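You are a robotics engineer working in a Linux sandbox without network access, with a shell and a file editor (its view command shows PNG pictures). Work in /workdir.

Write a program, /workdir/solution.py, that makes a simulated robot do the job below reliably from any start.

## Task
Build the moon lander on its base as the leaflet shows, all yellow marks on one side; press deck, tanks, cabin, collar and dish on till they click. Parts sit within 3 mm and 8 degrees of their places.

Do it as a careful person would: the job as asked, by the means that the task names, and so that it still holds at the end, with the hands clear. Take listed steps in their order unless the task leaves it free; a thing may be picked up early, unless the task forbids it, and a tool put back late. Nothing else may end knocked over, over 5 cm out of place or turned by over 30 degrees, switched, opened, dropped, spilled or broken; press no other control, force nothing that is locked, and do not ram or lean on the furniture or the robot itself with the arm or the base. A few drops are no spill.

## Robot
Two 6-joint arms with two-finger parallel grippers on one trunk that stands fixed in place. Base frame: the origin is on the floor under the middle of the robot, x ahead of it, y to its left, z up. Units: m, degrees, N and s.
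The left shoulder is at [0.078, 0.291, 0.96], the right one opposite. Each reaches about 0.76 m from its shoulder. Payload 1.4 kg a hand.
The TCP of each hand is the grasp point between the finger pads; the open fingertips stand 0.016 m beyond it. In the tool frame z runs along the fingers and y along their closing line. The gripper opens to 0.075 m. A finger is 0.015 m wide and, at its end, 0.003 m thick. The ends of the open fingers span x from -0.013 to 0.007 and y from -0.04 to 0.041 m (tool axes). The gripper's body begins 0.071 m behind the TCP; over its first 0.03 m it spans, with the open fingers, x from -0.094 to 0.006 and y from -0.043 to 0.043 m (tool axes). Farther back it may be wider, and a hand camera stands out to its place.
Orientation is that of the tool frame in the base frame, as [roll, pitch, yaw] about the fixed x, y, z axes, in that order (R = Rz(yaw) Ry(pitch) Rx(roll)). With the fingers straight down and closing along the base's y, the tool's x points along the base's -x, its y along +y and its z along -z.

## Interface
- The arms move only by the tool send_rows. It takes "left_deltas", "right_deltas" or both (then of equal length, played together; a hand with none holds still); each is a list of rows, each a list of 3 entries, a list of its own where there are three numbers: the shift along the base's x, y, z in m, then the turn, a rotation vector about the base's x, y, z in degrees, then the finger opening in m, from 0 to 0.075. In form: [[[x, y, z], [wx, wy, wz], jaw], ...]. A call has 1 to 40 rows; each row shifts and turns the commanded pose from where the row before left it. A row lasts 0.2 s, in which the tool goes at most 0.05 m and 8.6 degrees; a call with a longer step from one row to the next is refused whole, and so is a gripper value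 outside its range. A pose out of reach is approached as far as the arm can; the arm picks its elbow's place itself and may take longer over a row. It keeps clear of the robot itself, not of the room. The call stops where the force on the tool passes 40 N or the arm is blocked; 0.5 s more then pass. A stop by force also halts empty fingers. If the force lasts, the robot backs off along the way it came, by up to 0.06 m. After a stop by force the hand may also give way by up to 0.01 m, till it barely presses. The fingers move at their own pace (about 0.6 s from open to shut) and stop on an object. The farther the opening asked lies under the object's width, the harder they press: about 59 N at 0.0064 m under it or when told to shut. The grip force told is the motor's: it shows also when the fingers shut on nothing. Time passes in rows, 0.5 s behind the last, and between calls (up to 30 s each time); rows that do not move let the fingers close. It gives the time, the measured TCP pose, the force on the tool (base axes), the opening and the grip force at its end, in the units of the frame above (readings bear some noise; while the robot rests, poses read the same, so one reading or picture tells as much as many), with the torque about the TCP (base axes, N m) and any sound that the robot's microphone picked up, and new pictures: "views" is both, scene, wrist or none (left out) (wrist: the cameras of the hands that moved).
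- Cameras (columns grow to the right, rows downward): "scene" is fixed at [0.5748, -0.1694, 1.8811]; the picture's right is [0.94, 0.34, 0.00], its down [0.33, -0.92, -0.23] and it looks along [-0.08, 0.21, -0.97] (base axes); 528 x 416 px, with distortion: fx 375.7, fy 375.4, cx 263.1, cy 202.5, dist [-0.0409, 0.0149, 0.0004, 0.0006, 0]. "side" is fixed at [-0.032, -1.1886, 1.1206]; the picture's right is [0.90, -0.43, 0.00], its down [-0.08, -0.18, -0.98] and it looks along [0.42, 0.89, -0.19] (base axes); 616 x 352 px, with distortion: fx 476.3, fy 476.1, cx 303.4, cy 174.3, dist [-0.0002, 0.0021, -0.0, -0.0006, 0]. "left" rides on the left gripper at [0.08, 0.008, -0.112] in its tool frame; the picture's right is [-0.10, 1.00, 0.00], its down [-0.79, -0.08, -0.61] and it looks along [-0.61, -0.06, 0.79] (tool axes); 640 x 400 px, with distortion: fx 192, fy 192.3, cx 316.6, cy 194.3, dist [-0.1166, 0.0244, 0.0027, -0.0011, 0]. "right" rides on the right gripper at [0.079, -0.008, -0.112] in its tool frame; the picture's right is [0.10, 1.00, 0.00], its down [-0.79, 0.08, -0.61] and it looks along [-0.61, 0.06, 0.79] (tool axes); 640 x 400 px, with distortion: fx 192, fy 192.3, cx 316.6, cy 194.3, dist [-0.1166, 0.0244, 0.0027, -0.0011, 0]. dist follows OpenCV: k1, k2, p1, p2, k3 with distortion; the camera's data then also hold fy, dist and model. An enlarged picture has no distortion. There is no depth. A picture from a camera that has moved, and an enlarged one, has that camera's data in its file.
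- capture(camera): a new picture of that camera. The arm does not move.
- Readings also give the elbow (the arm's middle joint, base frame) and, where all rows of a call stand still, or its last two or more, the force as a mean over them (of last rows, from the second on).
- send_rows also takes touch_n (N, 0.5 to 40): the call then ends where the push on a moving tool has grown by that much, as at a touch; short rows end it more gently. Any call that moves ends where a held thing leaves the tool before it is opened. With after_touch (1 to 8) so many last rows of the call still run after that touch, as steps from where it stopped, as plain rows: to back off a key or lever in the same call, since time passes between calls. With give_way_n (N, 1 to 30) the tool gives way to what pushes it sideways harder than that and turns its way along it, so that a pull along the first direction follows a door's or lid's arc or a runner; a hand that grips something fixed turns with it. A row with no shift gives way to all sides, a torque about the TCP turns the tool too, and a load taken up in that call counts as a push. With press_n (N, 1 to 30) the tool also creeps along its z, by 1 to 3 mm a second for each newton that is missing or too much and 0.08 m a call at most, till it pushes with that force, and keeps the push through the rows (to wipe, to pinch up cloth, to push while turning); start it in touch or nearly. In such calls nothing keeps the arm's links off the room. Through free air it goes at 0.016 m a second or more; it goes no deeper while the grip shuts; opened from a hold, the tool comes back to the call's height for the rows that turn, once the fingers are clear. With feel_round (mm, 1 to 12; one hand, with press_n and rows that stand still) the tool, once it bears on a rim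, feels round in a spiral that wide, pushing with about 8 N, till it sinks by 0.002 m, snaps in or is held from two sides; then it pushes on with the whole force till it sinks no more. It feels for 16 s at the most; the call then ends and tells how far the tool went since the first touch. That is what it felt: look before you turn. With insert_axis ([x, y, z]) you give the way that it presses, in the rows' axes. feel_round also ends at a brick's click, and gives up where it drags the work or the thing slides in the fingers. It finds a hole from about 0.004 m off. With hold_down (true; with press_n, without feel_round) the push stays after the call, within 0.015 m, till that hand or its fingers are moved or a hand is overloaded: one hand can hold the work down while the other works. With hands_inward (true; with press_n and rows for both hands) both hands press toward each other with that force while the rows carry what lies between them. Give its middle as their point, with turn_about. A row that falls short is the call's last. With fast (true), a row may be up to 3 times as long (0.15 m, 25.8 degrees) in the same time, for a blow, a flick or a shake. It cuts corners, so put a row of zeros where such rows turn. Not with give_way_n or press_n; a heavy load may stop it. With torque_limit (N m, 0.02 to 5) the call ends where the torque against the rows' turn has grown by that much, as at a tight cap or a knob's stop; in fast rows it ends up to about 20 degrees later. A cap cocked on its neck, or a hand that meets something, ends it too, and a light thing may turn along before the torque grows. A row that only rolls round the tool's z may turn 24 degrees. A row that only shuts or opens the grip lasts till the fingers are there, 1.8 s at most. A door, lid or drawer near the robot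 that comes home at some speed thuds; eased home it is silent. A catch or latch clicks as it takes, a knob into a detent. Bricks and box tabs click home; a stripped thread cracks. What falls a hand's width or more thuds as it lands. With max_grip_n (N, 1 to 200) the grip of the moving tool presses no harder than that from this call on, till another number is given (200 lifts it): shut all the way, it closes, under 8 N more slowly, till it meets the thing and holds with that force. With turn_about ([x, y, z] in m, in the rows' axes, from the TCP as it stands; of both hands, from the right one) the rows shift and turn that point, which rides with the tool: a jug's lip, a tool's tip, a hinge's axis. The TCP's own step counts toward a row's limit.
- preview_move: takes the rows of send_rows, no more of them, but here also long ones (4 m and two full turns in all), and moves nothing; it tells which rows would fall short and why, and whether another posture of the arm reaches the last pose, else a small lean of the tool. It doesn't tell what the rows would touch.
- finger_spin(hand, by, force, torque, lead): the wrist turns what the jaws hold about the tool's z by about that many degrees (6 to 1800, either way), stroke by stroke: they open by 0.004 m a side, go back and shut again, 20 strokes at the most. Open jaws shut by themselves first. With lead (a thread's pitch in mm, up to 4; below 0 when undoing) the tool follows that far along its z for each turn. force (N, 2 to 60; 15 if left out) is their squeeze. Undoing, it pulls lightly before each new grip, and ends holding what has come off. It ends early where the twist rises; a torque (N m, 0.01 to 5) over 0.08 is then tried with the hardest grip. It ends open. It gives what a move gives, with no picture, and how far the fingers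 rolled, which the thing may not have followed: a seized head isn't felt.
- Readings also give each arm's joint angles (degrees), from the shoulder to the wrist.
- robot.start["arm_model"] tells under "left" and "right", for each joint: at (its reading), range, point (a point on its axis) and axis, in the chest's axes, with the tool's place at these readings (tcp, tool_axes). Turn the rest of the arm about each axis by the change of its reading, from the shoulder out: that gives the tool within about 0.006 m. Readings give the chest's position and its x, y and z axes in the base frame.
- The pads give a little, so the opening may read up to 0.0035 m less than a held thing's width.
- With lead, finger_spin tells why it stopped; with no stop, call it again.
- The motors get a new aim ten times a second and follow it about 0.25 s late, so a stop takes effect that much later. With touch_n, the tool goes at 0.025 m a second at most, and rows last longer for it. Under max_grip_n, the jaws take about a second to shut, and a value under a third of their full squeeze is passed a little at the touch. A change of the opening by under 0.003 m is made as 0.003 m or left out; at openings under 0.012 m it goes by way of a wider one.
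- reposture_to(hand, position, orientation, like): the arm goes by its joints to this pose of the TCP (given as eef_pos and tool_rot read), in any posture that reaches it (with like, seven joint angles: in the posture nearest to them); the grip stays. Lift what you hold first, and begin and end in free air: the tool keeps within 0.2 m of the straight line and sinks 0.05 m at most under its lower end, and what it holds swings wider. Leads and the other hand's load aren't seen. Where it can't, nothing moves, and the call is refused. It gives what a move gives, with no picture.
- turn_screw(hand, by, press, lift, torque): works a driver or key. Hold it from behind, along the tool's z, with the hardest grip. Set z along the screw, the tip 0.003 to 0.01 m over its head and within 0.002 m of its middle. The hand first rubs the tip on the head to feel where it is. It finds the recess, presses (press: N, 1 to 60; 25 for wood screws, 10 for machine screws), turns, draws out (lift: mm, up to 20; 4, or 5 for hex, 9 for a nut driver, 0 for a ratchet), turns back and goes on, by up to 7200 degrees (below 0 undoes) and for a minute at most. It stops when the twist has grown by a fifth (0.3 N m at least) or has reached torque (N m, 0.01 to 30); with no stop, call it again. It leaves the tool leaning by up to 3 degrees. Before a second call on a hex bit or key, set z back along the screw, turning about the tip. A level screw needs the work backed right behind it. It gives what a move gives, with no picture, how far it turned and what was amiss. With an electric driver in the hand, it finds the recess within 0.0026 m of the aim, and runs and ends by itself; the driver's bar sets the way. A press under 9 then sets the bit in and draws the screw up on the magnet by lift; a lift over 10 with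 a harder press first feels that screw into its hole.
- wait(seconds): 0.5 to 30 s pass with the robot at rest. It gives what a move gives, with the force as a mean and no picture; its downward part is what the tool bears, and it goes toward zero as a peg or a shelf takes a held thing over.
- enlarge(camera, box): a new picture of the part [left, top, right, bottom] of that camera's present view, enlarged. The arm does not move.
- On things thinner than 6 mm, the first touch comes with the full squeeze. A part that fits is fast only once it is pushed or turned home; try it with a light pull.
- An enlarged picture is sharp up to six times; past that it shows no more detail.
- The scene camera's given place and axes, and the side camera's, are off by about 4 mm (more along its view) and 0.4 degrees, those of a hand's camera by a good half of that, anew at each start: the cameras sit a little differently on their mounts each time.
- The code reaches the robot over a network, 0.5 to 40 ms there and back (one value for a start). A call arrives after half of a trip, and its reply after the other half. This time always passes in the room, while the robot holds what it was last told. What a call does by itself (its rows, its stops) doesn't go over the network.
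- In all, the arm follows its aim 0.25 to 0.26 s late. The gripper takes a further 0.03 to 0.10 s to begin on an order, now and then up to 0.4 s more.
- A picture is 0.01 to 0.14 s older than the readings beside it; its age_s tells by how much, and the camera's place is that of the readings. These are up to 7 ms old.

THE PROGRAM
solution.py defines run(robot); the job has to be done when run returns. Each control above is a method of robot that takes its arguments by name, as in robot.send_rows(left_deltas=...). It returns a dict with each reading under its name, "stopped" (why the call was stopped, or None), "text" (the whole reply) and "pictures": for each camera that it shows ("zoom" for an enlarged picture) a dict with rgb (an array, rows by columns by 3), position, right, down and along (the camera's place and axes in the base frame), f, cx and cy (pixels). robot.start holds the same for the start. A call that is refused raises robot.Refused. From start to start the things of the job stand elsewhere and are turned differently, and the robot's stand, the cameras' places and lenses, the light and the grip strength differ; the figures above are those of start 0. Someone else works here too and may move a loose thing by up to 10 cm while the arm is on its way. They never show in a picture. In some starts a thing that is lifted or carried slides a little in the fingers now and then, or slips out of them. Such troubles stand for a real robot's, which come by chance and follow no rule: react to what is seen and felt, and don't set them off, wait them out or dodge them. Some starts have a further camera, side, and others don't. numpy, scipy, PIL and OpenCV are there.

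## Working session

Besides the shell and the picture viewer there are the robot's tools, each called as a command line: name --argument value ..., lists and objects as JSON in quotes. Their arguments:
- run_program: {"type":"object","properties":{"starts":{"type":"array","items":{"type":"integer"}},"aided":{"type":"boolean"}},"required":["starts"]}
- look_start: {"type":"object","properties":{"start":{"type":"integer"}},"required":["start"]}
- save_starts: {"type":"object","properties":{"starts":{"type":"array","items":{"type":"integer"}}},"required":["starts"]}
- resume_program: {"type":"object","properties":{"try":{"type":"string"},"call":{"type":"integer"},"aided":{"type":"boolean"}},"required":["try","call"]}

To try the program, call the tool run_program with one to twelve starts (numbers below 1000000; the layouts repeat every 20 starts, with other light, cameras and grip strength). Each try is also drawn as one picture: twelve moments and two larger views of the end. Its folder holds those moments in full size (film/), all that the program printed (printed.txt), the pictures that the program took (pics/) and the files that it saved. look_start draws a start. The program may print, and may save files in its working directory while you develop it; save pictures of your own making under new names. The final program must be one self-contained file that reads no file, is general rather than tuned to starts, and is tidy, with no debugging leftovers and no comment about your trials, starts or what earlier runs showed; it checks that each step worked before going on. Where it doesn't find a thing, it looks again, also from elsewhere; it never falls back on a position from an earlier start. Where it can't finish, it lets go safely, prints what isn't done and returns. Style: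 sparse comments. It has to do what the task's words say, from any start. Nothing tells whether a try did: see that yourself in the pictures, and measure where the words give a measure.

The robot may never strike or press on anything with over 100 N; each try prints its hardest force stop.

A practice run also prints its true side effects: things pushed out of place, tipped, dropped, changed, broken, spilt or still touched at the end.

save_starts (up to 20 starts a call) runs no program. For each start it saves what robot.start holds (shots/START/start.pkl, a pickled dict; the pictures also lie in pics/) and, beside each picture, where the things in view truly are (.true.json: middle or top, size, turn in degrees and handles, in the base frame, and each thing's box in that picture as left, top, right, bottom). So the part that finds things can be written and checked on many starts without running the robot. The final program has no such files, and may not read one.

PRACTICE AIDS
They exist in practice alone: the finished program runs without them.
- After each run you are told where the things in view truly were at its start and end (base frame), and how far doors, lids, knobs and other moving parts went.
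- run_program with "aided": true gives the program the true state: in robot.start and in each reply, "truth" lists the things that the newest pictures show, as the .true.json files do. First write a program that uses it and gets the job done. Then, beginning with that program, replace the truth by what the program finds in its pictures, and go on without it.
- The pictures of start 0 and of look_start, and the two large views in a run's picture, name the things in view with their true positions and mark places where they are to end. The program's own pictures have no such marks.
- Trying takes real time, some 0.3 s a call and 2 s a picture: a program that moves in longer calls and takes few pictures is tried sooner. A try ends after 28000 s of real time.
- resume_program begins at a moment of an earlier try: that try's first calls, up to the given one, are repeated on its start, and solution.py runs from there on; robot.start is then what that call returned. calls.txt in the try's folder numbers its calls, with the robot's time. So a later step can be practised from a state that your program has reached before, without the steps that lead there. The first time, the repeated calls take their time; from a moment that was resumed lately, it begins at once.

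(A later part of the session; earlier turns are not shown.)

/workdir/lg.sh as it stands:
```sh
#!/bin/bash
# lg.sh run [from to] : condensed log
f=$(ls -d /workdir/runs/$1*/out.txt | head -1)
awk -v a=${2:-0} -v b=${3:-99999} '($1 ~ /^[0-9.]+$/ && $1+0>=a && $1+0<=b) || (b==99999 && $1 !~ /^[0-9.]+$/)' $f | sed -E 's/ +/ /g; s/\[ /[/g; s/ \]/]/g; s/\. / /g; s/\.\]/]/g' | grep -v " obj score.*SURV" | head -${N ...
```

View /workdir/runs/038_start122/film.png

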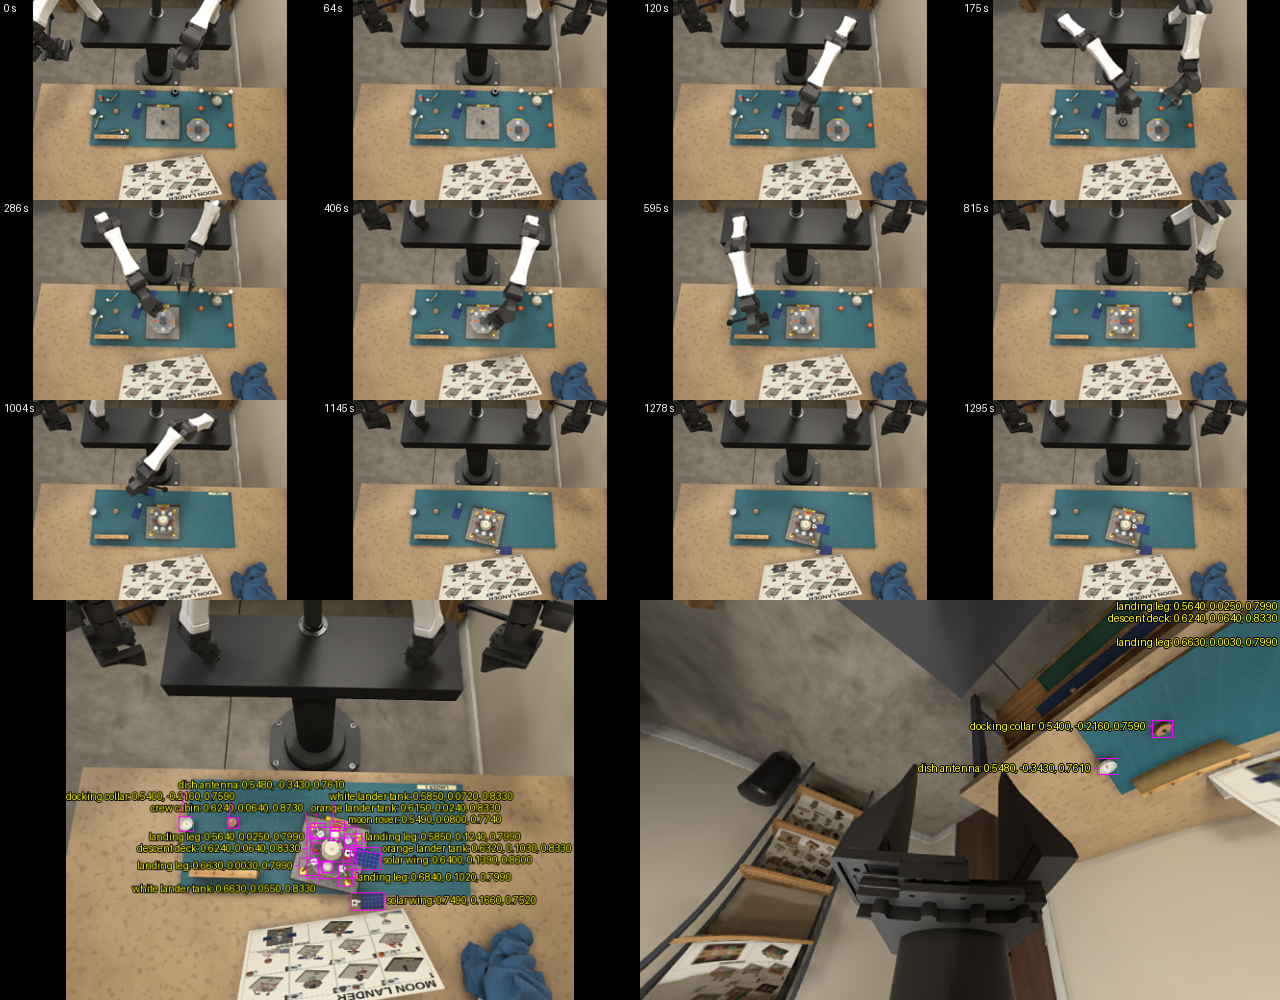

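```bash
cd /workdir && N=130 ./lg.sh 038_start122 1036 1130 | cut -c1-190
```

```text
1037.0 follow left step [-85.87 -21.52 -3.51 67.99 16.56 -21.91] miss [0.39 -0.78 0.11 -0.64 -0.34 0.66]
1037.0 fit#428 wing obj score 0.77 n 158 strain 0.3 [0.1 -0.1 -0.3] [-0.1 -0.2 -0]
1037.0 == wing fit right 1.1 q [50 73 77 -65 145 89] grip [38 22 1] [-0.1 -1 0] [-0 0 1] call 803
1037.0 route right spare 2.0 rows 26 [0 0] [0 0]
1043.8 follow right step [15.2 72.02 -56.2 -43.36 70.84 39.71] miss [0.07 -0.34 -0.27 0.27 0.14 0.02]
1044.5 fit#429 mat+base+rack+deck cam score 0.64 n 1105 strain 7.5 [-2.8 -2.6 -2.1] [0.2 -0.5 0.4]
1044.5 vantage 5.3 92 [23 24 60 70 71 -40]
1044.5 route left spare 2.0 rows 18 [0 0] [0 0]
1050.3 follow left step [77.4 50.2 -55.15 -4.84 -18.36 -40.92] miss [0.13 0.04 0.29 -0.88 -0.29 0.03]
1051.0 fit#430 mat+base+rack+deck cam score 0.63 n 223 strain 0.6 [-1 -0.7 0.6] [-0.1 -0 -0.2]
1051.0 fit#431 cabin cam score 0.73 n 209 strain 2.6 [-0.4 1.1 -0.4] [-0.5 0.3 0]
1051.0 fit#432 cabin cam score 0.81 n 326 strain 1.3 [0 -1.4 0.4] [0.2 0.1 0]
1051.0 fit#433 wing+wing obj score 0.85 n 548 strain 0.1 [0.1 -0.2 -0.3] [0.3 0 -0.2]
1051.0 STUDY [0.45 1.84 38.39] [-0.3 -0.5 0.2] F [0.5 0.5 0.3] grip [38 22.5 1]
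1051.0 miss [-3.69 -1.57] height 27.2 turned 0.6
1053.7 follow right step [-0.16 3 -1.87 -0.6 -0 -0.07] miss [0.07 -0.19 -0.04 -0.22 0.1 -0.35]
1053.7 fit#434 cabin cam score 0.75 n 121 strain 1.0 [0.5 -0.6 0.7] [0.3 0 -0]
1053.7 fit#435 cabin cam score 0.78 n 382 strain 0.2 [-0.2 -0.3 0.5] [0.1 0 0]
1053.7 fit#436 wing+wing obj score 0.86 n 527 strain 0.0 [0.1 0.1 0.2] [-0.2 0.1 -0]
1053.7 STUDY [0.53 -0.8 22.58] [0.1 -0.2 -0.1] F [-0.1 -0.5 0] grip [37.9 22.6 0.9]
1053.7 miss [-0.18 -0.44] height 11.4 turned 0.2
1056.9 follow right step [0 1.72 0 0 0 0] miss [-0.01 -0.55 0.14 -0.44 -0.12 -0.33]
1056.9 fit#437 cabin cam score 0.91 n 36 strain 0.2 [0.3 -0.2 0.5] [0 0 0]
1056.9 fit#438 cabin cam score 0.83 n 304 strain 0.2 [-0.1 0 0.2] [-0.1 0.1 0.1]
1056.9 fit#439 wing+wing obj score 0.84 n 510 strain 0.1 [-0.4 0.2 0.1] [-0.1 0 0]
1056.9 STUDY [-0.5 0.44 10.35] [0.8 0.7 0.1] F [1.1 -0.2 0.8] grip [37.8 22.1 0.9]
1056.9 NOTE sunk 0 along -0.5 across -0.4 above -0.9 slide 0.09
1059.4 pushed 6 F [-1.5 -1.4 6.5]
1060.3 fit#440 cabin cam score 0.00 n 0 strain 0.0 [0 0 0] [0 0 0]
1060.3 fit#441 cabin cam score 0.00 n 0 strain 0.0 [0 0 0] [0 0 0]
1060.3 fit#442 base+deck+bell+rover+leg+leg+cabin+orange tank+orange tank+white tank+white tank+leg+leg cam score 0.52 n 600 strain 11.0 [0.1 -0.5 -0.9] [-0.4 -0.8 0.2]
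1060.3 fit#443 cabin cam score 0.85 n 216 strain 0.0 [-0.2 0.1 0] [0 -0 -0]
1060.3 fit#444 wing+wing obj score 0.87 n 509 strain 0.0 [-0.1 0.1 0] [-0.1 -0.1 -0.2]
1060.3 STUDY [-0.22 0.44 0.6] [0.2 1 0.1] F [-2.1 -2.2 4.8] grip [37.5 22.2 1]
1060.3 NOTE sunk 1 along -0.3 across -0.4 above -10.6 slide 0.09
1062.9 pushed 4 F [-1.9 -2.3 6.9]
1063.6 fit#445 cabin cam score 0.00 n 0 strain 0.0 [0 0 0] [0 0 0]
1063.6 fit#446 cabin cam score 0.00 n 0 strain 0.0 [0 0 0] [0 0 0]
1063.6 fit#447 base+deck+bell+rover+leg+leg+cabin+orange tank+orange tank+white tank+white tank+leg+leg cam score 0.54 n 595 strain 1.3 [-0.2 -0.5 -0.7] [-0.2 -0.2 0.1]
1063.6 fit#448 cabin cam score 0.85 n 226 strain 0.0 [-0.2 0 0.2] [-0 -0 0]
1063.6 fit#449 wing+wing obj score 0.86 n 500 strain 0.0 [-0.1 0.1 -0.1] [0.1 -0.1 -0.2]
1063.6 STUDY [-0.28 0.24 0.37] [-0.2 0.6 0] F [-2.3 -2.4 3.9] grip [37.3 22.2 1]
1069.0 follow right step [-0.06 -5.8 2.63 3.13 -0.06 -0] miss [-0.04 1.49 0.63 1.79 -0.21 -0.01]
1069.0 fit#450 cabin cam score 0.20 n 6 strain 6.1 [-0.2 -0.2 -3.5] [0 0.4 0]
1069.0 fit#451 cabin cam score 0.54 n 51 strain 10.7 [2.9 1.4 7.8] [-1.4 -0.4 0.3]
1069.0 fit#452 cabin cam score 0.85 n 125 strain 0.1 [-0 0 -0.1] [-0 0 0.1]
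1069.0 fit#453 wing+wing obj score 0.54 n 448 strain 6.1 [1.7 -1.8 -1.1] [-0.2 2.9 -2.9]
1069.0 CHECK wing 0.54 448 [4.5 4.2] [-0.2 2.9 -2.9]
1069.0 NOTE straighten 2.9
1071.2 follow right step [0.25 3.66 -1.95 -4.14 0.81 2.25] miss [0.05 -0.05 -0.14 -0.1 0.22 -0.13]
1071.2 settle [-0 -0.2 -1.7] [-0.1 0.2 0.2]
1072.7 follow right step [0 0.19 0 0 0 0] miss [-0.02 0.01 -0.07 0.22 0.07 0.09]
1072.7 settle [-0.1 0.3 0.8] [0.1 -0 0.3]
1074.4 follow right step [0.09 1.72 -0.86 -0.92 -0.22 0.05] miss [-0.05 -0.61 -0.07 -0.5 0.02 0.03]
1074.4 settle [-1.1 -0.8 -9] [-0.9 0.7 0]
1075.9 follow right step [0 0.87 -0.08 0 0 0] miss [-0 -0.26 -0.55 -0.69 0.04 0.01]
1075.9 settle [-1.7 -1.5 -8.9] [-1.5 1.2 0]
1077.5 follow right step [0 0 0.69 1.19 0 0] miss [-0 0.01 -0.78 -1.1 -0 0]
1077.5 settle [-1.9 -1.7 -9.1] [-1.5 1.2 0]
1079.0 follow right step [0 0 0.78 1.1 0 0] miss [0.01 -0.07 -0.68 -0.96 0.02 0.45]
1079.0 settle [-1.7 -1.6 -9] [-1.8 1.1 0]
1080.5 follow right step [0 0.12 0.65 0.96 0 0] miss [-0.03 -0.1 -0.61 -1.02 -0.02 0.1]
1080.5 settle [-1.8 -1.2 -8.8] [-1.9 1.1 0]
1082.1 follow right step [0.08 0.11 0.6 1.02 0 0] miss [-0.04 0.01 -0.46 -1.62 -0.13 0.02]
1082.1 settle [-1 -1.4 -8.7] [-2.2 1.3 -0.1]
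1083.6 follow right step [0 0 0.55 1.62 0 0] miss [-0.01 -0.09 -0.29 -1.78 -0.11 0.11]
1083.6 settle [-0.6 -1.1 -8.6] [-2.3 1.3 -0.2]
1084.7 closed on 1.1 of 2.0
1084.7 fit#454 cabin cam score 0.34 n 75 strain 2.8 [0.4 -0.5 2.4] [-0.1 -0.2 -0.1]
1084.7 fit#455 cabin cam score 0.19 n 148 strain 10.7 [3.3 0.2 13.9] [0.4 -1.5 -0.1]
1084.7 fit#456 cabin cam score 0.75 n 328 strain 0.1 [0.2 -0.2 -0.1] [-0 0 -0]
1084.7 fit#457 wing+wing obj score 0.24 n 534 strain 1.5 [-1.8 0.7 -0.6] [0.3 -0.3 -0.7]
1084.7 fit#458 wing+wing obj score 0.50 n 390 strain 12.1 [-7.2 6.3 -7.9] [4.6 4.6 1.8]
1084.7 STUDY [5.39 6.72 8.95] [2.3 -6.9 1.5] F [-0.1 -0.2 2.6] grip [34 14.2 5]
1084.7 settle [7.2 -4.3 -12.9] [-6.9 -2.3 -1.5]
1087.0 follow right step [-0.67 5 -4.36 -6.09 0 -11.36] miss [0.66 -0.42 0.02 -1.62 1.29 0.48]
1087.0 settle [4.7 -2.5 -10] [-2 1.1 0.1]
1088.5 follow right step [-0.42 1.2 -1.33 1.62 0 0] miss [0.64 -0.26 -0.36 -1.65 1.14 -0.2]
1088.5 settle [4.2 -3.1 -10.3] [-2.5 1.5 1]
1088.5 fit#459 cabin cam score 0.45 n 60 strain 1.7 [-0 -0.2 0.9] [0.5 -0.1 -0.1]
1088.5 fit#460 cabin cam score 0.25 n 95 strain 18.0 [2.7 7.6 13.8] [-0.8 -1.1 1.4]
1088.5 fit#461 cabin cam score 0.85 n 217 strain 0.3 [-0.2 -0.2 -0.1] [-0.1 0.1 0.1]
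1088.5 fit#462 wing+wing obj score 0.52 n 429 strain 6.1 [-2.8 2.3 0.7] [-1.5 1.6 -0.7]
1088.5 STUDY [5.38 7.32 9.11] [0.1 -1.7 -1.8] F [-4.3 -0.7 2.7] grip [31.4 11.9 4.8]
1090.9 pushed 4 F [-8.1 -5 11.5]
1096.4 follow right step [-0.1 -6.38 4.36 2.03 -0.1 0.05] miss [0.08 1.13 1.12 2.03 0.02 0.04]
1096.4 fit#463 cabin cam score 0.42 n 87 strain 1.7 [0 -0 -1.9] [-0.1 0.3 0]
1096.4 fit#464 cabin cam score 0.44 n 63 strain 7.5 [2.4 0.3 7.8] [-1 -0.6 0.2]
1096.4 fit#465 cabin cam score 0.84 n 157 strain 0.1 [-0.2 0.1 0.1] [0 0 0.1]
1096.4 fit#466 wing+wing obj score 0.59 n 512 strain 4.1 [0.6 -0.4 0] [2.9 4 -0.4]
1096.4 CHECK wing 0.59 512 [2.4 4.9] [2.9 4 -0.4]
1096.4 NOTE straighten 0.4
1098.5 follow right step [-0.05 4.11 -3.96 -4.56 0.1 -0.63] miss [-0.07 0.91 -0.42 -0.2 0.31 -0.39]
1098.5 settle [-0.4 2.2 7] [0.6 -0.3 0.4]
1100.1 follow right step [0.13 -0.61 0 0 0 0] miss [0.09 -0.5 0.14 0.31 0.18 0.1]
1100.1 settle [0.4 -0.8 -3.3] [-0.1 0.1 0.3]
1101.6 follow right step [0 0.39 -0.16 0 0 0] miss [-0 0.17 0.17 0.23 -0.02 0.19]
1101.6 settle [0.7 -0 3.6] [0.4 -0.4 0.3]
1103.1 follow right step [0 -0.31 0 0 0 0] miss [-0.03 -0.34 0.01 0.05 0 -0.01]
1103.1 settle [-0 -0.7 -3.3] [-0.1 0 0.4]
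1104.7 follow right step [0 0.3 0 0 0 0] miss [0 0.21 0.08 0.01 -0.02 0.02]
1104.7 settle [0.5 0.1 2.8] [0.3 -0.4 0.4]
1106.2 follow right step [0 -0.21 0 0 0 0] miss [0.02 -0.21 -0.21 -0.01 0.12 -0.28]
1106.2 settle [-0 -0.9 -3.1] [0.1 -0 0.4]
1107.7 follow right step [0 0.23 0.08 0 0 0] miss [0.04 0.19 0.39 0.1 -0 0.05]
1107.7 settle [1.3 0.3 4.9] [0.8 -0.6 0.4]
1109.3 follow right step [-0.28 0.86 -1.22 -0.37 -0.7 0.35] miss [-0.07 -0.09 0.42 0.29 0.15 0.32]
1109.3 settle [-0.2 1.7 2.4] [0.1 -0.3 0.2]
1111.0 follow right step [0.1 0 -0.41 0 0 0] miss [0.03 -0.11 0 -0.05 -0.05 -0.07]
1111.0 settle [0.1 -0.6 -1.4] [-0.2 -0 0]
1112.5 follow right step [0 0.11 0 0 0 0] miss [0.01 0.33 -0.02 -0.03 -0.01 0.03]
1112.5 settle [0.6 -0.1 3.2] [0 -0.2 -0]
1114.0 follow right step [0 -0.31 0 0 0 0] miss [0.06 -0.18 -0.21 -0.12 0.08 -0.21]
1114.0 settle [0.4 -1.7 -3.8] [-0.4 0.2 -0]
1115.6 follow right step [-0.11 0.25 0.16 0 0 0] miss [0.08 -0.28 0.58 0.04 0.04 0.04]
1115.6 settle [1.2 0.1 0.8] [0.2 -0.2 0]
1116.5 closed on 1.5 of 2.0
1116.5 fit#467 cabin cam score 0.56 n 68 strain 2.7 [-0 -0.1 2.4] [0.5 -0 -0.1]
1116.5 fit#468 cabin cam score 0.81 n 266 strain 0.1 [0.2 -0.2 -0.2] [0 -0 -0]
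1116.5 fit#469 wing+wing obj score 0.44 n 452 strain 15.3 [-4.4 3.4 -4.4] [4 3.5 -2.7]
1116.5 fit#470 wing+wing obj score 0.52 n 407 strain 4.9 [-6.6 4.9 -0.8] [0.1 0.2 0.2]
1116.5 STUDY [5.72 7.44 9.92] [-1.2 -3.5 0.5] F [-2 -0.6 3.7] grip [30.9 10.8 4.8]
1116.5 settle [7.8 -5.3 -11.6] [-3.5 1.2 -0.5]
1118.7 follow right step [-0.79 1.6 -1.84 1.27 0 -2.39] miss [0.8 -0.55 -0.2 -1.25 1.3 -0.39]
1118.7 settle [5.4 -4 -10.6] [-1.8 1.1 1]
1120.2 follow right step [-0.94 0 1.12 1.25 -2.05 0] miss [0.85 -0.01 -0.83 -1.67 1.54 -0.05]
1120.2 settle [5.4 -3.8 -10.5] [-1.8 1.3 0.7]
1120.2 fit#471 cabin cam score 0.39 n 62 strain 1.0 [-0.1 -0.1 1] [0.3 -0.1 -0]
1120.2 fit#472 cabin cam score 0.29 n 134 strain 15.2 [-5.7 5.7 10.8] [-1.1 -0.8 0.4]
1120.2 fit#473 cabin cam score 0.85 n 215 strain 0.2 [-0.3 -0.2 0.1] [-0 0 0]
```

```bash
cd /workdir && wc -l src/*.py && cat src/i_work.py
```

```text
    88 src/a_math.py
   137 src/b_shape.py
   144 src/c_models.py
   227 src/c_parts.py
   306 src/d_view.py
   307 src/e_arm.py
   159 src/f_world.py
   273 src/g_plan.py
    57 src/h_find.py
   297 src/h_scan.py
   437 src/i_work.py
   223 src/j_job.py
  2655 total


# ---------------------------------------------------------------- moving and looking

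class Handling:
    """Moves the arms among the things, and measures with their cameras."""

    def __init__(self, robot):
        self.robot, self.world, self.watcher = Controls(robot), None, None
        self.arms = [Arm(self.robot, name) for name in HANDS]

    def other(self, arm):
        return self.arms[self.arms[0] is arm]

    def carried(self):
        for arm in self.arms:
            if arm.part:
                arm.part.T = arm.load

    def route(self, arm, q, jaw):
        """Postures that lead to q, with the least detour that keeps clear of everything."""
        self.carried()
        things = self.world.things(arm.part) + arm_things(self.other(arm), self.other(arm).links)
        some = [np.flatnonzero(SIDES)[k::3] for k in (0, 1)] + [SIDES == 0]
        balls = np.vstack([hand_at(np.eye(4), width, k) for width, k in zip((arm.width, jaw, jaw), some)])
        radii = np.concatenate([RADII[k] for k in some])
        if arm.part:
            points = apply(inv(arm.grip.T), arm.part.shape.sample(80))
            balls, radii = np.vstack([balls, points]), np.r_[radii, np.zeros(len(points))]
        detours = [np.array([-out, -up, 0, 0, 0, 0.0]) for out in (0, 20) for up in (0, 4, 8, 14, 22, 32)]
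        best = -np.inf, None
        for first, last in sorted(itertools.product(detours, detours), key=lambda pair: abs(np.array(pair)).sum()):
            corners = [arm.links, arm.links + first, q + last, q]
            path = np.vstack([corners[:1]] + [np.linspace(a, b, int((abs(b - a) / PACE).max()) + 2)[1:]
                                              for a, b in zip(corners, corners[1:]) if (a != b).any()])
            tested = np.vstack([np.linspace(*path[:2], 6), path[2:-2], np.linspace(*path[-2:], 6)])
            at = apply(arm.pose_at(tested), balls)
            gap = np.minimum(gaps(at, radii, things, 0.03),
                             gaps(forearm(arm.side, tested), np.full(5, 0.045), things, 0.03)).min(1)
            need = [0.7 * gap[k] + 0.25 * norm(at - at[k]).min(1) for k in (0, -1)]
            spare = (gap - np.minimum(np.min(need, 0), 0.028)).min()
            if spare > best[0]:
                best = spare, path[1:]
            if spare > -0.001:
                break
        log("  route", arm.name, "spare", round(best[0] / MM, 1), "rows", len(best[1]), first[:2], last[:2])  #DEV
        if best[0] < -0.022:
            raise Hitch(f"the {arm.name} arm finds no free way")
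        return best[1]

    def park(self, arm):
        if self.watcher is arm:
            self.watcher = None
        if abs(arm.q - PARK).max() > 5:
            arm.trim = np.eye(4)
            arm.follow(self.route(arm, PARK, arm.width), hold=0)

    def travel(self, arm, T, jaw=None, alone=True):
        if alone:
            self.park(self.other(arm))
        arm.trim = np.eye(4)
        arm.follow(self.route(arm, arm.nearest(T), arm.width if jaw is None else jaw), jaw)
        arm.aim_at(arm.aim)

    def blockers(self, arm, *but):
        """What may hide something from an arm's camera, apart from its own hand."""
        things = [self.world.base, self.world.rack] + self.world.parts
        return ([(t.shape, t.T, 0.0 if t.seat is not None or not t.kind else 0.001) for t in things
                 if t and t not in but and t is not arm.part]
                + [(shape, T, 0.001) for shape, T in self.other(arm).shapes()])

    def locate(self, arm, marks):
        """Finds where the arm's camera is; marks pairs its views with things whose places are known."""
        self.carried()
        prior, sights = arm.pose @ arm.mount, []
        for view, things in marks:
            view = copy.copy(view)
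            if arm.part:
                view.riders = view.riders + [(arm.part.shape, inv(prior) @ arm.load, 0.001)]
            sights += [Sight(view, t.shape, self.blockers(arm, t), t.T) for t in things]
        found = seek(sights, prior, arm.camera_spread())
        if found.score < 0.25 or found.score * found.count < 20:
            raise Hitch(f"the {arm.name} camera does not show what it should")
        arm.learn(found.T, 4 * found.cov)
        for view, _ in marks:
            view.T = found.T

    def orient(self, arm):
        self.locate(arm, [(arm.picture(), self.world.fixtures + self.world.fitted(["deck"]))])

    def calibrate(self, arm):
        """Finds how the camera sits on the hand, by the fingers."""
        tips = np.array([[0, y * arm.width / 2, z] for y in (-1, 1) for z in (0.016, -0.02)])
        view = arm.picture(apply(arm.pose, tips), 0.012)
        view.riders = []
        sights = [Sight(view, shape, [], T) for shape, T in hand_shapes(np.eye(4), arm.width)[:2]]
        found = fit(sights, arm.mount, spread(2.5, 0)[:, :3])
        if found.score > 0.35:
            arm.mount = found.T
        self.orient(arm)

    def inspect(self, arm, part, shift=3.0, degrees=4.0):
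        """Measures a part that lies free, and gives the sights of it."""
        sights = [Sight(arm.picture(part.corners, 0.004 * shift), part.shape, self.blockers(arm, part))]
        level = angle(part.T[:3, 2], EZ) < 3 and part.kind.name != "leg"
        root = hinged(part.T, frame(p=part.centre), [shift, shift, 1 if level else 2],
                      [1 if level else degrees] * 2 + [degrees])
        found = seek(sights, part.T, root)
        if found.count >= 30:
            if found.score < 0.33:
                self.world.doubted.append(copy.copy(part))
                raise Hitch(f"the {part.kind.name} is not where it was")
            part.T = found.T
        return sights

    def search_hand(self, arm, pivot):
        """Looks for a part that has swung about the line between the pads, or rolled about its strut."""
        part, axes = arm.part, [pivot[:3, 1]]
        if part.kind.name == "leg" and arm.grip.width < 0.007:
            axes.append(part.T[:3, :3] @ unit(ANKLE - KNEE))
        poses = [frame(turn(axis, degrees), pivot[:3, 3]) @ shifted(part.T, -pivot[:3, 3])
                 for axis in axes for degrees in range(-108, 109, 12)]
        view = arm.picture(np.vstack(apply(np.array(poses), part.shape.corners)))
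        sights = [Sight(view, part.shape, self.blockers(arm))]
        return max((fit(sights, T, hinged(T, pivot, [2, 0.8, 2], 5), 1) for T in poses), key=lambda f: f.support)

    def measure_load(self, arm, sights=None):
        """Measures how the part sits in the fingers."""
        self.carried()
        part, pivot = arm.part, arm.pose @ frame(p=PAD)
        found = seek(sights or [Sight(arm.picture(part.corners, 0.008), part.shape, self.blockers(arm))],
                     part.T, hinged(part.T, pivot, [1.5, 0.8, 1.5], [2.5, 4, 2.5]))
        if found.count >= 25:
            if found.score < 0.42 and not sights:
                found = max(found, self.search_hand(arm, pivot), key=lambda f: f.score - 0.15 * (f is not found))
            if found.score < 0.3:
                raise Hitch(f"the {part.kind.name} is not seen in the hand")
            part.T, arm.grip = found.T, replace(arm.grip, T=inv(found.T) @ arm.pose)

    def misfit(self, part, sights):
        """How far a fitted part is shifted, turned, and turned about its peg, as far as the sights show it."""
        found = fit(sights, part.T, spread(1.5, 2.5))
        log("  CHECK", part.kind.name, round(found.score, 2), found.count, np.round(part.off(found.T) / [MM, 1], 1), np.round(np.degrees(between(part.T, found.T)[3:]), 1))  #DEV
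        if found.count < 60:
            return np.zeros(3)
        twist = 0 if part.kind.round else np.degrees(abs(between(part.T, found.T)[5]))
        return np.r_[part.off(found.T), twist] if found.score > 0.28 else np.full(3, np.inf)

    def close(self, arm, part, grip):
        arm.set_jaw(0)
        log("  closed on", round(arm.width / MM, 1), "of", round(grip.width / MM, 1))  #DEV
        if not grip.least < arm.width < grip.width + 0.003:
            raise Hitch(f"the fingers missed the {part.kind.name}")
        held = inv(arm.pose) @ part.T
        planned = inv(grip.T)
        held = frame(swing(held[:3, :3] @ planned[1, :3], EY)) @ held
        held = shifted(held, -apply(held @ grip.T, PAD)[1] * EY)
        arm.part, arm.grip = part, Grip(inv(held), grip.width, 0.0, grip.firm)

    def let_go(self, arm, opening):
        self.carried()
        arm.send(np.linspace(arm.aim, arm.rest(), 7))
        arm.set_jaw(opening)
        arm.part = arm.grip = None

    def lift(self, arm, by=HOVER):
        arm.follow(arm.straight(raised(arm.pose, by)), hold=1)

    def withdraw(self, arm):
        """Takes the empty hand away, upwards or backwards, whichever gets it clear sooner."""
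        self.carried()
        things, T = self.world.things() + arm_things(self.other(arm), self.other(arm).links), arm.pose
        ways = unit(np.linspace(EZ, -T[:3, 2], 3))
        shifts = ways[:, None, None] * np.linspace(0.002, HOVER, 12)[:, None, None]
        gap = gaps(hand_at(T, arm.width) + shifts, RADII, things, 0.005)
        way = ways[(((0.005 - gap) ** 2).sum((1, 2)) + [0, 2e-6, 4e-6]).argmin()]
        log("  NOTE withdraw", np.round(((0.005 - gap) ** 2).sum((1, 2)) * 1e6), np.round(gap.min((1, 2)) / MM, 1)) if way[2] < 0.999 else 0  #DEV
        arm.follow(arm.straight(shifted(T, HOVER * way)), hold=1)


# ---------------------------------------------------------------- the steps of a plan

TWIST = 4.5


class Steps(Handling):

    def grasp_pose(self, part, move):
        """The tool's pose for a grip; among obstacles the hand does not follow all of a part's unforeseen turn."""
        goal, shares = part.T @ move.grip.T @ frame(p=PAD), np.array([0, 0.5, 1])
        back = between(goal, move.T @ move.grip.T) * [0, 0, 0, 1, 1, 1]
        T = np.array([self.world.above_ground(U, move.opening)
                      for U in nudged(goal, np.outer(shares, back)) @ frame(p=-PAD)])
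        cost = crowding(T, np.full(3, move.opening), self.world.things(part), np.zeros((1, 3, 3)))
        cost += awkward(move.arm.joints_for(T))
        return T[(np.minimum(cost, 50 - 10 * shares) + 10 * norm(back) * shares).argmin()]

    def pick(self, part, move):
        arm, part.T = move.arm, move.T
        self.travel(arm, raised(part.T @ move.grip.T, HOVER), move.opening)
        self.orient(arm)
        sights = self.inspect(arm, part)
        if part.kind.marked and reversed_marks(sights, part.T):
            part.T = part.T @ HALF_TURN
            move = replace(move, T=move.T @ HALF_TURN, grip=replace(move.grip, T=HALF_TURN @ move.grip.T))
        for _ in range(3):
            goal = self.grasp_pose(part, move)
            tips, points = apply(goal, 0.016 * EZ), apply(part.T, part.shape.sample(200))
            top = points[norm((points - tips)[:, :2]) < move.opening / 2 + 0.012, 2].max(initial=tips[2])
            over = raised(goal, min(top - tips[2] + 0.006, HOVER - 0.004))
            arm.follow(arm.straight(over, 0.007))
            arm.settle(over, max((move.opening - move.grip.width) / 5, 0.0015), 3)
            arm.follow(arm.straight(raised(goal, 0.003), 0.007))
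            self.inspect(arm, part, 1.5, 2.0)
            if arm.settle(self.grasp_pose(part, move), 0.002) < 0.0055:
                break
            log("NOTE pick again")  #DEV
        self.close(arm, part, move.grip)
        self.lift(arm)
        self.measure_load(arm)

    def set_down(self, part, move):
        arm, ground = move.arm, self.world.mat.T[2, 3]
        place = move.T @ move.grip.T @ inv(arm.grip.T)
        place = raised(place, ground - apply(place, part.shape.corners)[:, 2].min())
        self.travel(arm, raised(place @ arm.grip.T, HOVER))
        self.orient(arm)
        self.measure_load(arm)
        arm.follow(arm.straight(raised(place @ arm.grip.T, 0.004), 0.007))
        self.sink(arm, apply(arm.load, part.shape.corners)[:, 2].min() - ground + 0.002)
        self.let_go(arm, move.opening)
        part.T = shifted(move.T, (part.centre - apply(move.T, part.shape.centre)) * [1, 1, 0])
        self.lift(arm)

    def sink(self, arm, by):
        """Lowers the hand by the shoulder alone, so that the wrist stays as it is."""
        step = -by / leverage(arm.side, arm.links, arm.pose[:3, 3])[2, 1] * np.eye(6)[1]
        arm.follow(arm.links + step * np.linspace(0, 1, int(abs(by) / 0.003) + 2)[1:, None])

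    def draw_near(self, taker, giver, hold, error, within):
        """The taker measures the offered part and moves to a pose in its axes; gives the miss that is left.
        A turn of the part is put down to the giver's grip, a shift to the taker's arm."""
        part, pivot = giver.part, giver.pose @ frame(p=PAD)
        sight = Sight(taker.picture(part.corners, 0.004 * error + 0.004), part.shape, self.blockers(taker, part))
        found = seek([sight], part.T, hinged(part.T, pivot, error, error))
        if found.score < 0.33:
            raise Hitch(f"the {taker.name} camera does not show the {part.kind.name}")
        moved = apply(found.T @ inv(part.T), pivot[:3, 3]) - pivot[:3, 3]
        taker.trim, part.T = shifted(taker.trim, -moved), shifted(found.T, -moved)
        giver.grip = replace(giver.grip, T=inv(part.T) @ giver.pose)
        if norm(between(taker.pose, part.T @ hold)[:3]) > 0.005:
            taker.follow(taker.straight(part.T @ hold, 0.006))
        return taker.settle(part.T @ hold, within, 4)

    def hand_over(self, part, move):
        taker, giver, grip = move.arm, self.other(move.arm), move.grip
        self.travel(giver, move.T @ giver.grip.T)
        self.measure_load(giver)
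        self.travel(taker, backed(part.T @ grip.T), move.opening, alone=False)
        for _ in range(3):
            if all(self.draw_near(taker, giver, backed(grip.T, back), error, 0.0012 + back / 15) < 0.0055
                   for back, error in ((0.017, 5.0), (0.0, 1.5), (0.0, 1.0))):
                break
            log("NOTE hand over again")  #DEV
        self.close(taker, part, grip)
        giver.part = None
        self.let_go(giver, giver.grip.width + 0.008)
        giver.follow(giver.straight(backed(giver.pose)), hold=0)
        self.park(giver)
        self.measure_load(taker)

    def post_watcher(self, holder, seat):
        """Has the free arm look on from the side."""
        arm = self.other(holder)
        T = vantage(arm, holder, seat, self.world)
        try:
            if T is not None:
                self.travel(arm, T, alone=False)
                self.orient(arm)
                self.watcher = arm
        except Hitch:
            self.park(arm)

    def watch(self, worker, part, seat):
        """Close views of a part and its seat from both arms, each camera placed by what carries the seat."""
        self.carried()
        carrier, sights = self.world.carrier(part.kind), []
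        socket = apply(part.T, part.shape.corners[norm(part.shape.corners[:, :2]) < 0.07])
        near = [carrier] + ([self.world.carrier(carrier.kind)] if carrier.kind and carrier.kind.round else [])
        built = [self.world.base] + [thing for thing in self.world.fitted() if thing is not part]
        for arm in filter(None, (worker, self.watcher)):
            view = arm.picture(np.vstack([socket, seat[:3, 3]]), 0.016 if arm is worker else 0.03)
            wide = [] if carrier.kind else [(arm.picture(), self.world.fixtures)]
            for marks in (near, built):
                with contextlib.suppress(Hitch):
                    self.locate(arm, [(view, marks)] + wide)
                    sights.append(Sight(view, part.shape, self.blockers(arm, part)))
                    break
        if not sights:
            raise Hitch(f"no camera shows the seat of the {part.kind.name}")
        return sights

    def study(self, arm, seat):
        """The pose of the part in the hand, in the axes of its seat."""
        self.measure_load(arm, self.watch(arm, arm.part, seat))
        found = inv(seat) @ arm.load
        log("  STUDY", np.round(found[:3, 3] / MM, 2), np.round(np.degrees(rotvec(found[:3, :3])), 1), "F", arm.force, "grip", np.round(arm.grip.T[:3, 3] / MM, 1))  #DEV
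        return found

    def align(self, arm, seat, aside):
        """Brings the socket to where lowering the shoulder takes it onto the peg, or a little aside."""
        kind = arm.part.kind
        top = apply(seat, kind.peg * EZ) + aside
        for attempt in range(14):
            found = self.study(arm, seat)
            mouth = arm.load[:3, 3]
            J = leverage(arm.side, arm.links, mouth)[:3, :3]
            slant = J[:, 1] / J[2, 1]
            height = mouth[2] - top[2]
            miss = (mouth - top - (height + 0.0007) * slant)[:2]
            turned = np.degrees(norm(rotvec(found[:3, :3])[:2 if kind.round else 3]))
            log("  miss", np.round(miss / MM, 2), "height", round(height / MM, 1), "turned", round(turned, 1))  #DEV
            if norm(miss) < (0.8 + 0.06 * attempt) * MM and turned < 2 + 0.15 * attempt and height < 0.012:
                break
            goal = shifted(seat, top - seat[:3, 3] + 0.007 * slant) @ arm.grip.T
            if height > 0.016 or turned > 1.8 + 0.15 * attempt:
                arm.follow(arm.straight(raised(goal, 0.002), 0.006))
                continue
            flat = J[:2] - np.outer(slant[:2], J[2])
            step = np.zeros(6)
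            step[[0, 2]] = np.linalg.solve(flat[:, [0, 2]], -miss)
            step[:3] *= norm(flat.T) * abs(step[:3]) > 0.0004
            after = height + J[2] @ step[:3]
            if not 0.0025 < after < 0.011:
                step[1] = (0.007 - after) / J[2, 1]
            arm.follow([arm.links + step])
        return height

    def engage(self, arm, seat):
        """Lowers the socket onto its peg. It is aimed short, as the wrist lets it slide on till it drops in."""
        kind = arm.part.kind
        slide = sliding(arm.side, arm.links, arm.load[:3, 3])
        for extra in (0, 1.2, -1.2, 0, 2.2, -2.2):
            by = self.align(arm, seat, -(2.8 * slide + extra * unit(slide)) * MM) + min(kind.peg, 0.008)
            for step in range(4):
                if step % 2 and above < 0.0022 and norm(aside) < 0.002:
                    self.push(arm, seat, (6,))
                else:
                    self.sink(arm, by)
                found = self.study(arm, seat)
                aside, above = seat[:3, :2] @ found[:2, 3], found[2, 3] - kind.peg
                log("  NOTE sunk", step, "along", round(aside @ unit(slide) / MM, 1), "across", round(np.cross(aside, unit(slide))[2] / MM, 1), "above", round(above / MM, 1), "slide", round(norm(slide), 2))  #DEV
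                if above < -0.0015 and norm(aside) < (0.006 if kind.name == "bell" else 0.0027):
                    return found
                coming = np.clip(aside @ unit(slide), -0.007 * norm(slide), 0) * unit(slide)
                if norm(aside - coming) > 0.0018 + max(above - 0.001, 0) * 0.5:
                    break
                by = max(above, 0) + 0.007
            self.sink(arm, min(above, 0) - 0.012)
        raise Hitch(f"the {kind.name} does not find its peg")

    def push(self, arm, seat, forces):
        """Aims the part at its seat, and then past it with each force in turn, till it clicks."""
        mouth, clicks = apply(inv(arm.pose), arm.load[:3, 3]), self.robot.clicks
        q = arm.trimmed(shifted(arm.load, seat[:3, 3] - arm.load[:3, 3]) @ arm.grip.T, mouth, 180)
        lead = q + arm.drag.mean(0) + np.ptp(arm.drag, axis=0) / 2 * np.eye(6)[1]
        past = windup(arm.side, q, seat[:3, 3], -EZ)
        aims, reached = list(np.linspace(arm.aim, lead, 4)[1:]), 0
        for force in forces:
            aims += [lead + f * past for f in [*np.arange(reached, force, 2.5), force, force]]
            try:
                arm.send(aims)
            except Stop:
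                return
            log("  pushed", force, "F", arm.force)  #DEV
            aims, reached = [], force
            if self.robot.clicks > clicks:
                break
        arm.send([lead + f * past for f in np.linspace(reached, 1, int(reached / 6) + 2)[1:]])

    def drive_home(self, arm, seat):
        kind, clicks = arm.part.kind, self.robot.clicks
        if self.engage(arm, seat)[2, 3] > 0.014:
            arm.follow(arm.straight(raised(seat, 0.004) @ arm.grip.T, 0.004))
            self.study(arm, seat)
        for force, drop in ((4, 0.0013), (8, 0.0013), (12, min(kind.peg / 2, 0.005))):
            if self.robot.clicks == clicks:
                self.push(arm, seat, (13, 19, 25, 31) if kind.clicks else (force,))
            height = self.study(arm, seat)[2, 3]
            if self.robot.clicks > clicks if kind.clicks else height < drop:
                return
        raise Hitch(f"the {kind.name} does not go home")

    def straighten(self, arm, part, pose, grip):
        """Takes hold again of a part that has turned on its peg, and turns it back."""
        seat = part.T
        for goal in (shifted(pose, (arm.pose - pose)[:3, 3] / 2), pose):
            arm.follow(arm.straight(goal))
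            arm.settle(goal, 0.0012)
        self.close(arm, part, grip)
        part.seat = None
        self.study(arm, seat)
        arm.settle(seat @ arm.grip.T, 0.002, 2)
        self.study(arm, seat)
        self.push(arm, seat, (4,))

    def release(self, part, move):
        """Lets go of a part on its seat, and makes sure that the fingers have not moved it."""
        arm = move.arm
        for tries_left in (2, 1, 0):
            pose, grip = arm.pose, arm.grip
            self.let_go(arm, move.opening)
            part.T, part.seat = move.T, move.seat
            self.withdraw(arm)
            if part.kind.clicks:
                return
            shift, turned, twist = self.misfit(part, self.watch(arm, part, move.T))
            if twist < TWIST and shift < 0.002 or twist > 15 or shift > 0.006 or not tries_left:
                break
            log("NOTE straighten", round(twist, 1))  #DEV
            self.straighten(arm, part, pose, grip)
        if not in_place(shift, turned):
            self.world.unseat(part)
            raise Hitch(f"the {part.kind.name} did not stay on its seat")

    def fit(self, part, move):
        arm, kind, seat, clicks = move.arm, part.kind, move.T, self.robot.clicks
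        self.travel(arm, raised(seat, kind.peg + 0.025) @ arm.grip.T)
        self.orient(arm)
        self.post_watcher(arm, seat)
        try:
            self.drive_home(arm, seat)
        except Hitch:
            if not (kind.clicks and self.robot.clicks > clicks):
                raise
        self.release(part, move)
        self.park(self.other(arm))
```

```bash
cd /workdir && cat sf.py | head -60; python sf.py 038_start122 3 1.0 449 449w 453 453w 457 457w 458 458w 466 466w 470 470w 2>&1 | tail -5
```

```text
# sf.py run cols scale n[+m] ...   draws logged fits; suffix r = raw, w = second (watcher) view
from dev import *
run,cols,scale=sys.argv[1],int(sys.argv[2]),float(sys.argv[3]);ims=[]
for a in sys.argv[4:]:
    im=None
    for n,col in zip(a.split('+'),((255,0,255),(255,255,0),(0,255,0))):
        S,prior,root,X=load_fit(run,n.rstrip('rw'));k=-('w' in n);im=draw_fit(S,X,im=im,col=col,which=k) if 'r' not in n else np.clip(S[k].view.rgb*1.5,0,255).astype(np.uint8)
    cv2.putText(im,a,(4,18),0,.6,(255,255,255),2);ims.append(cv2.resize(im,None,fx=scale,fy=scale,interpolation=cv2.INTER_AREA))
montage(ims,'v/a.png',cols)
```

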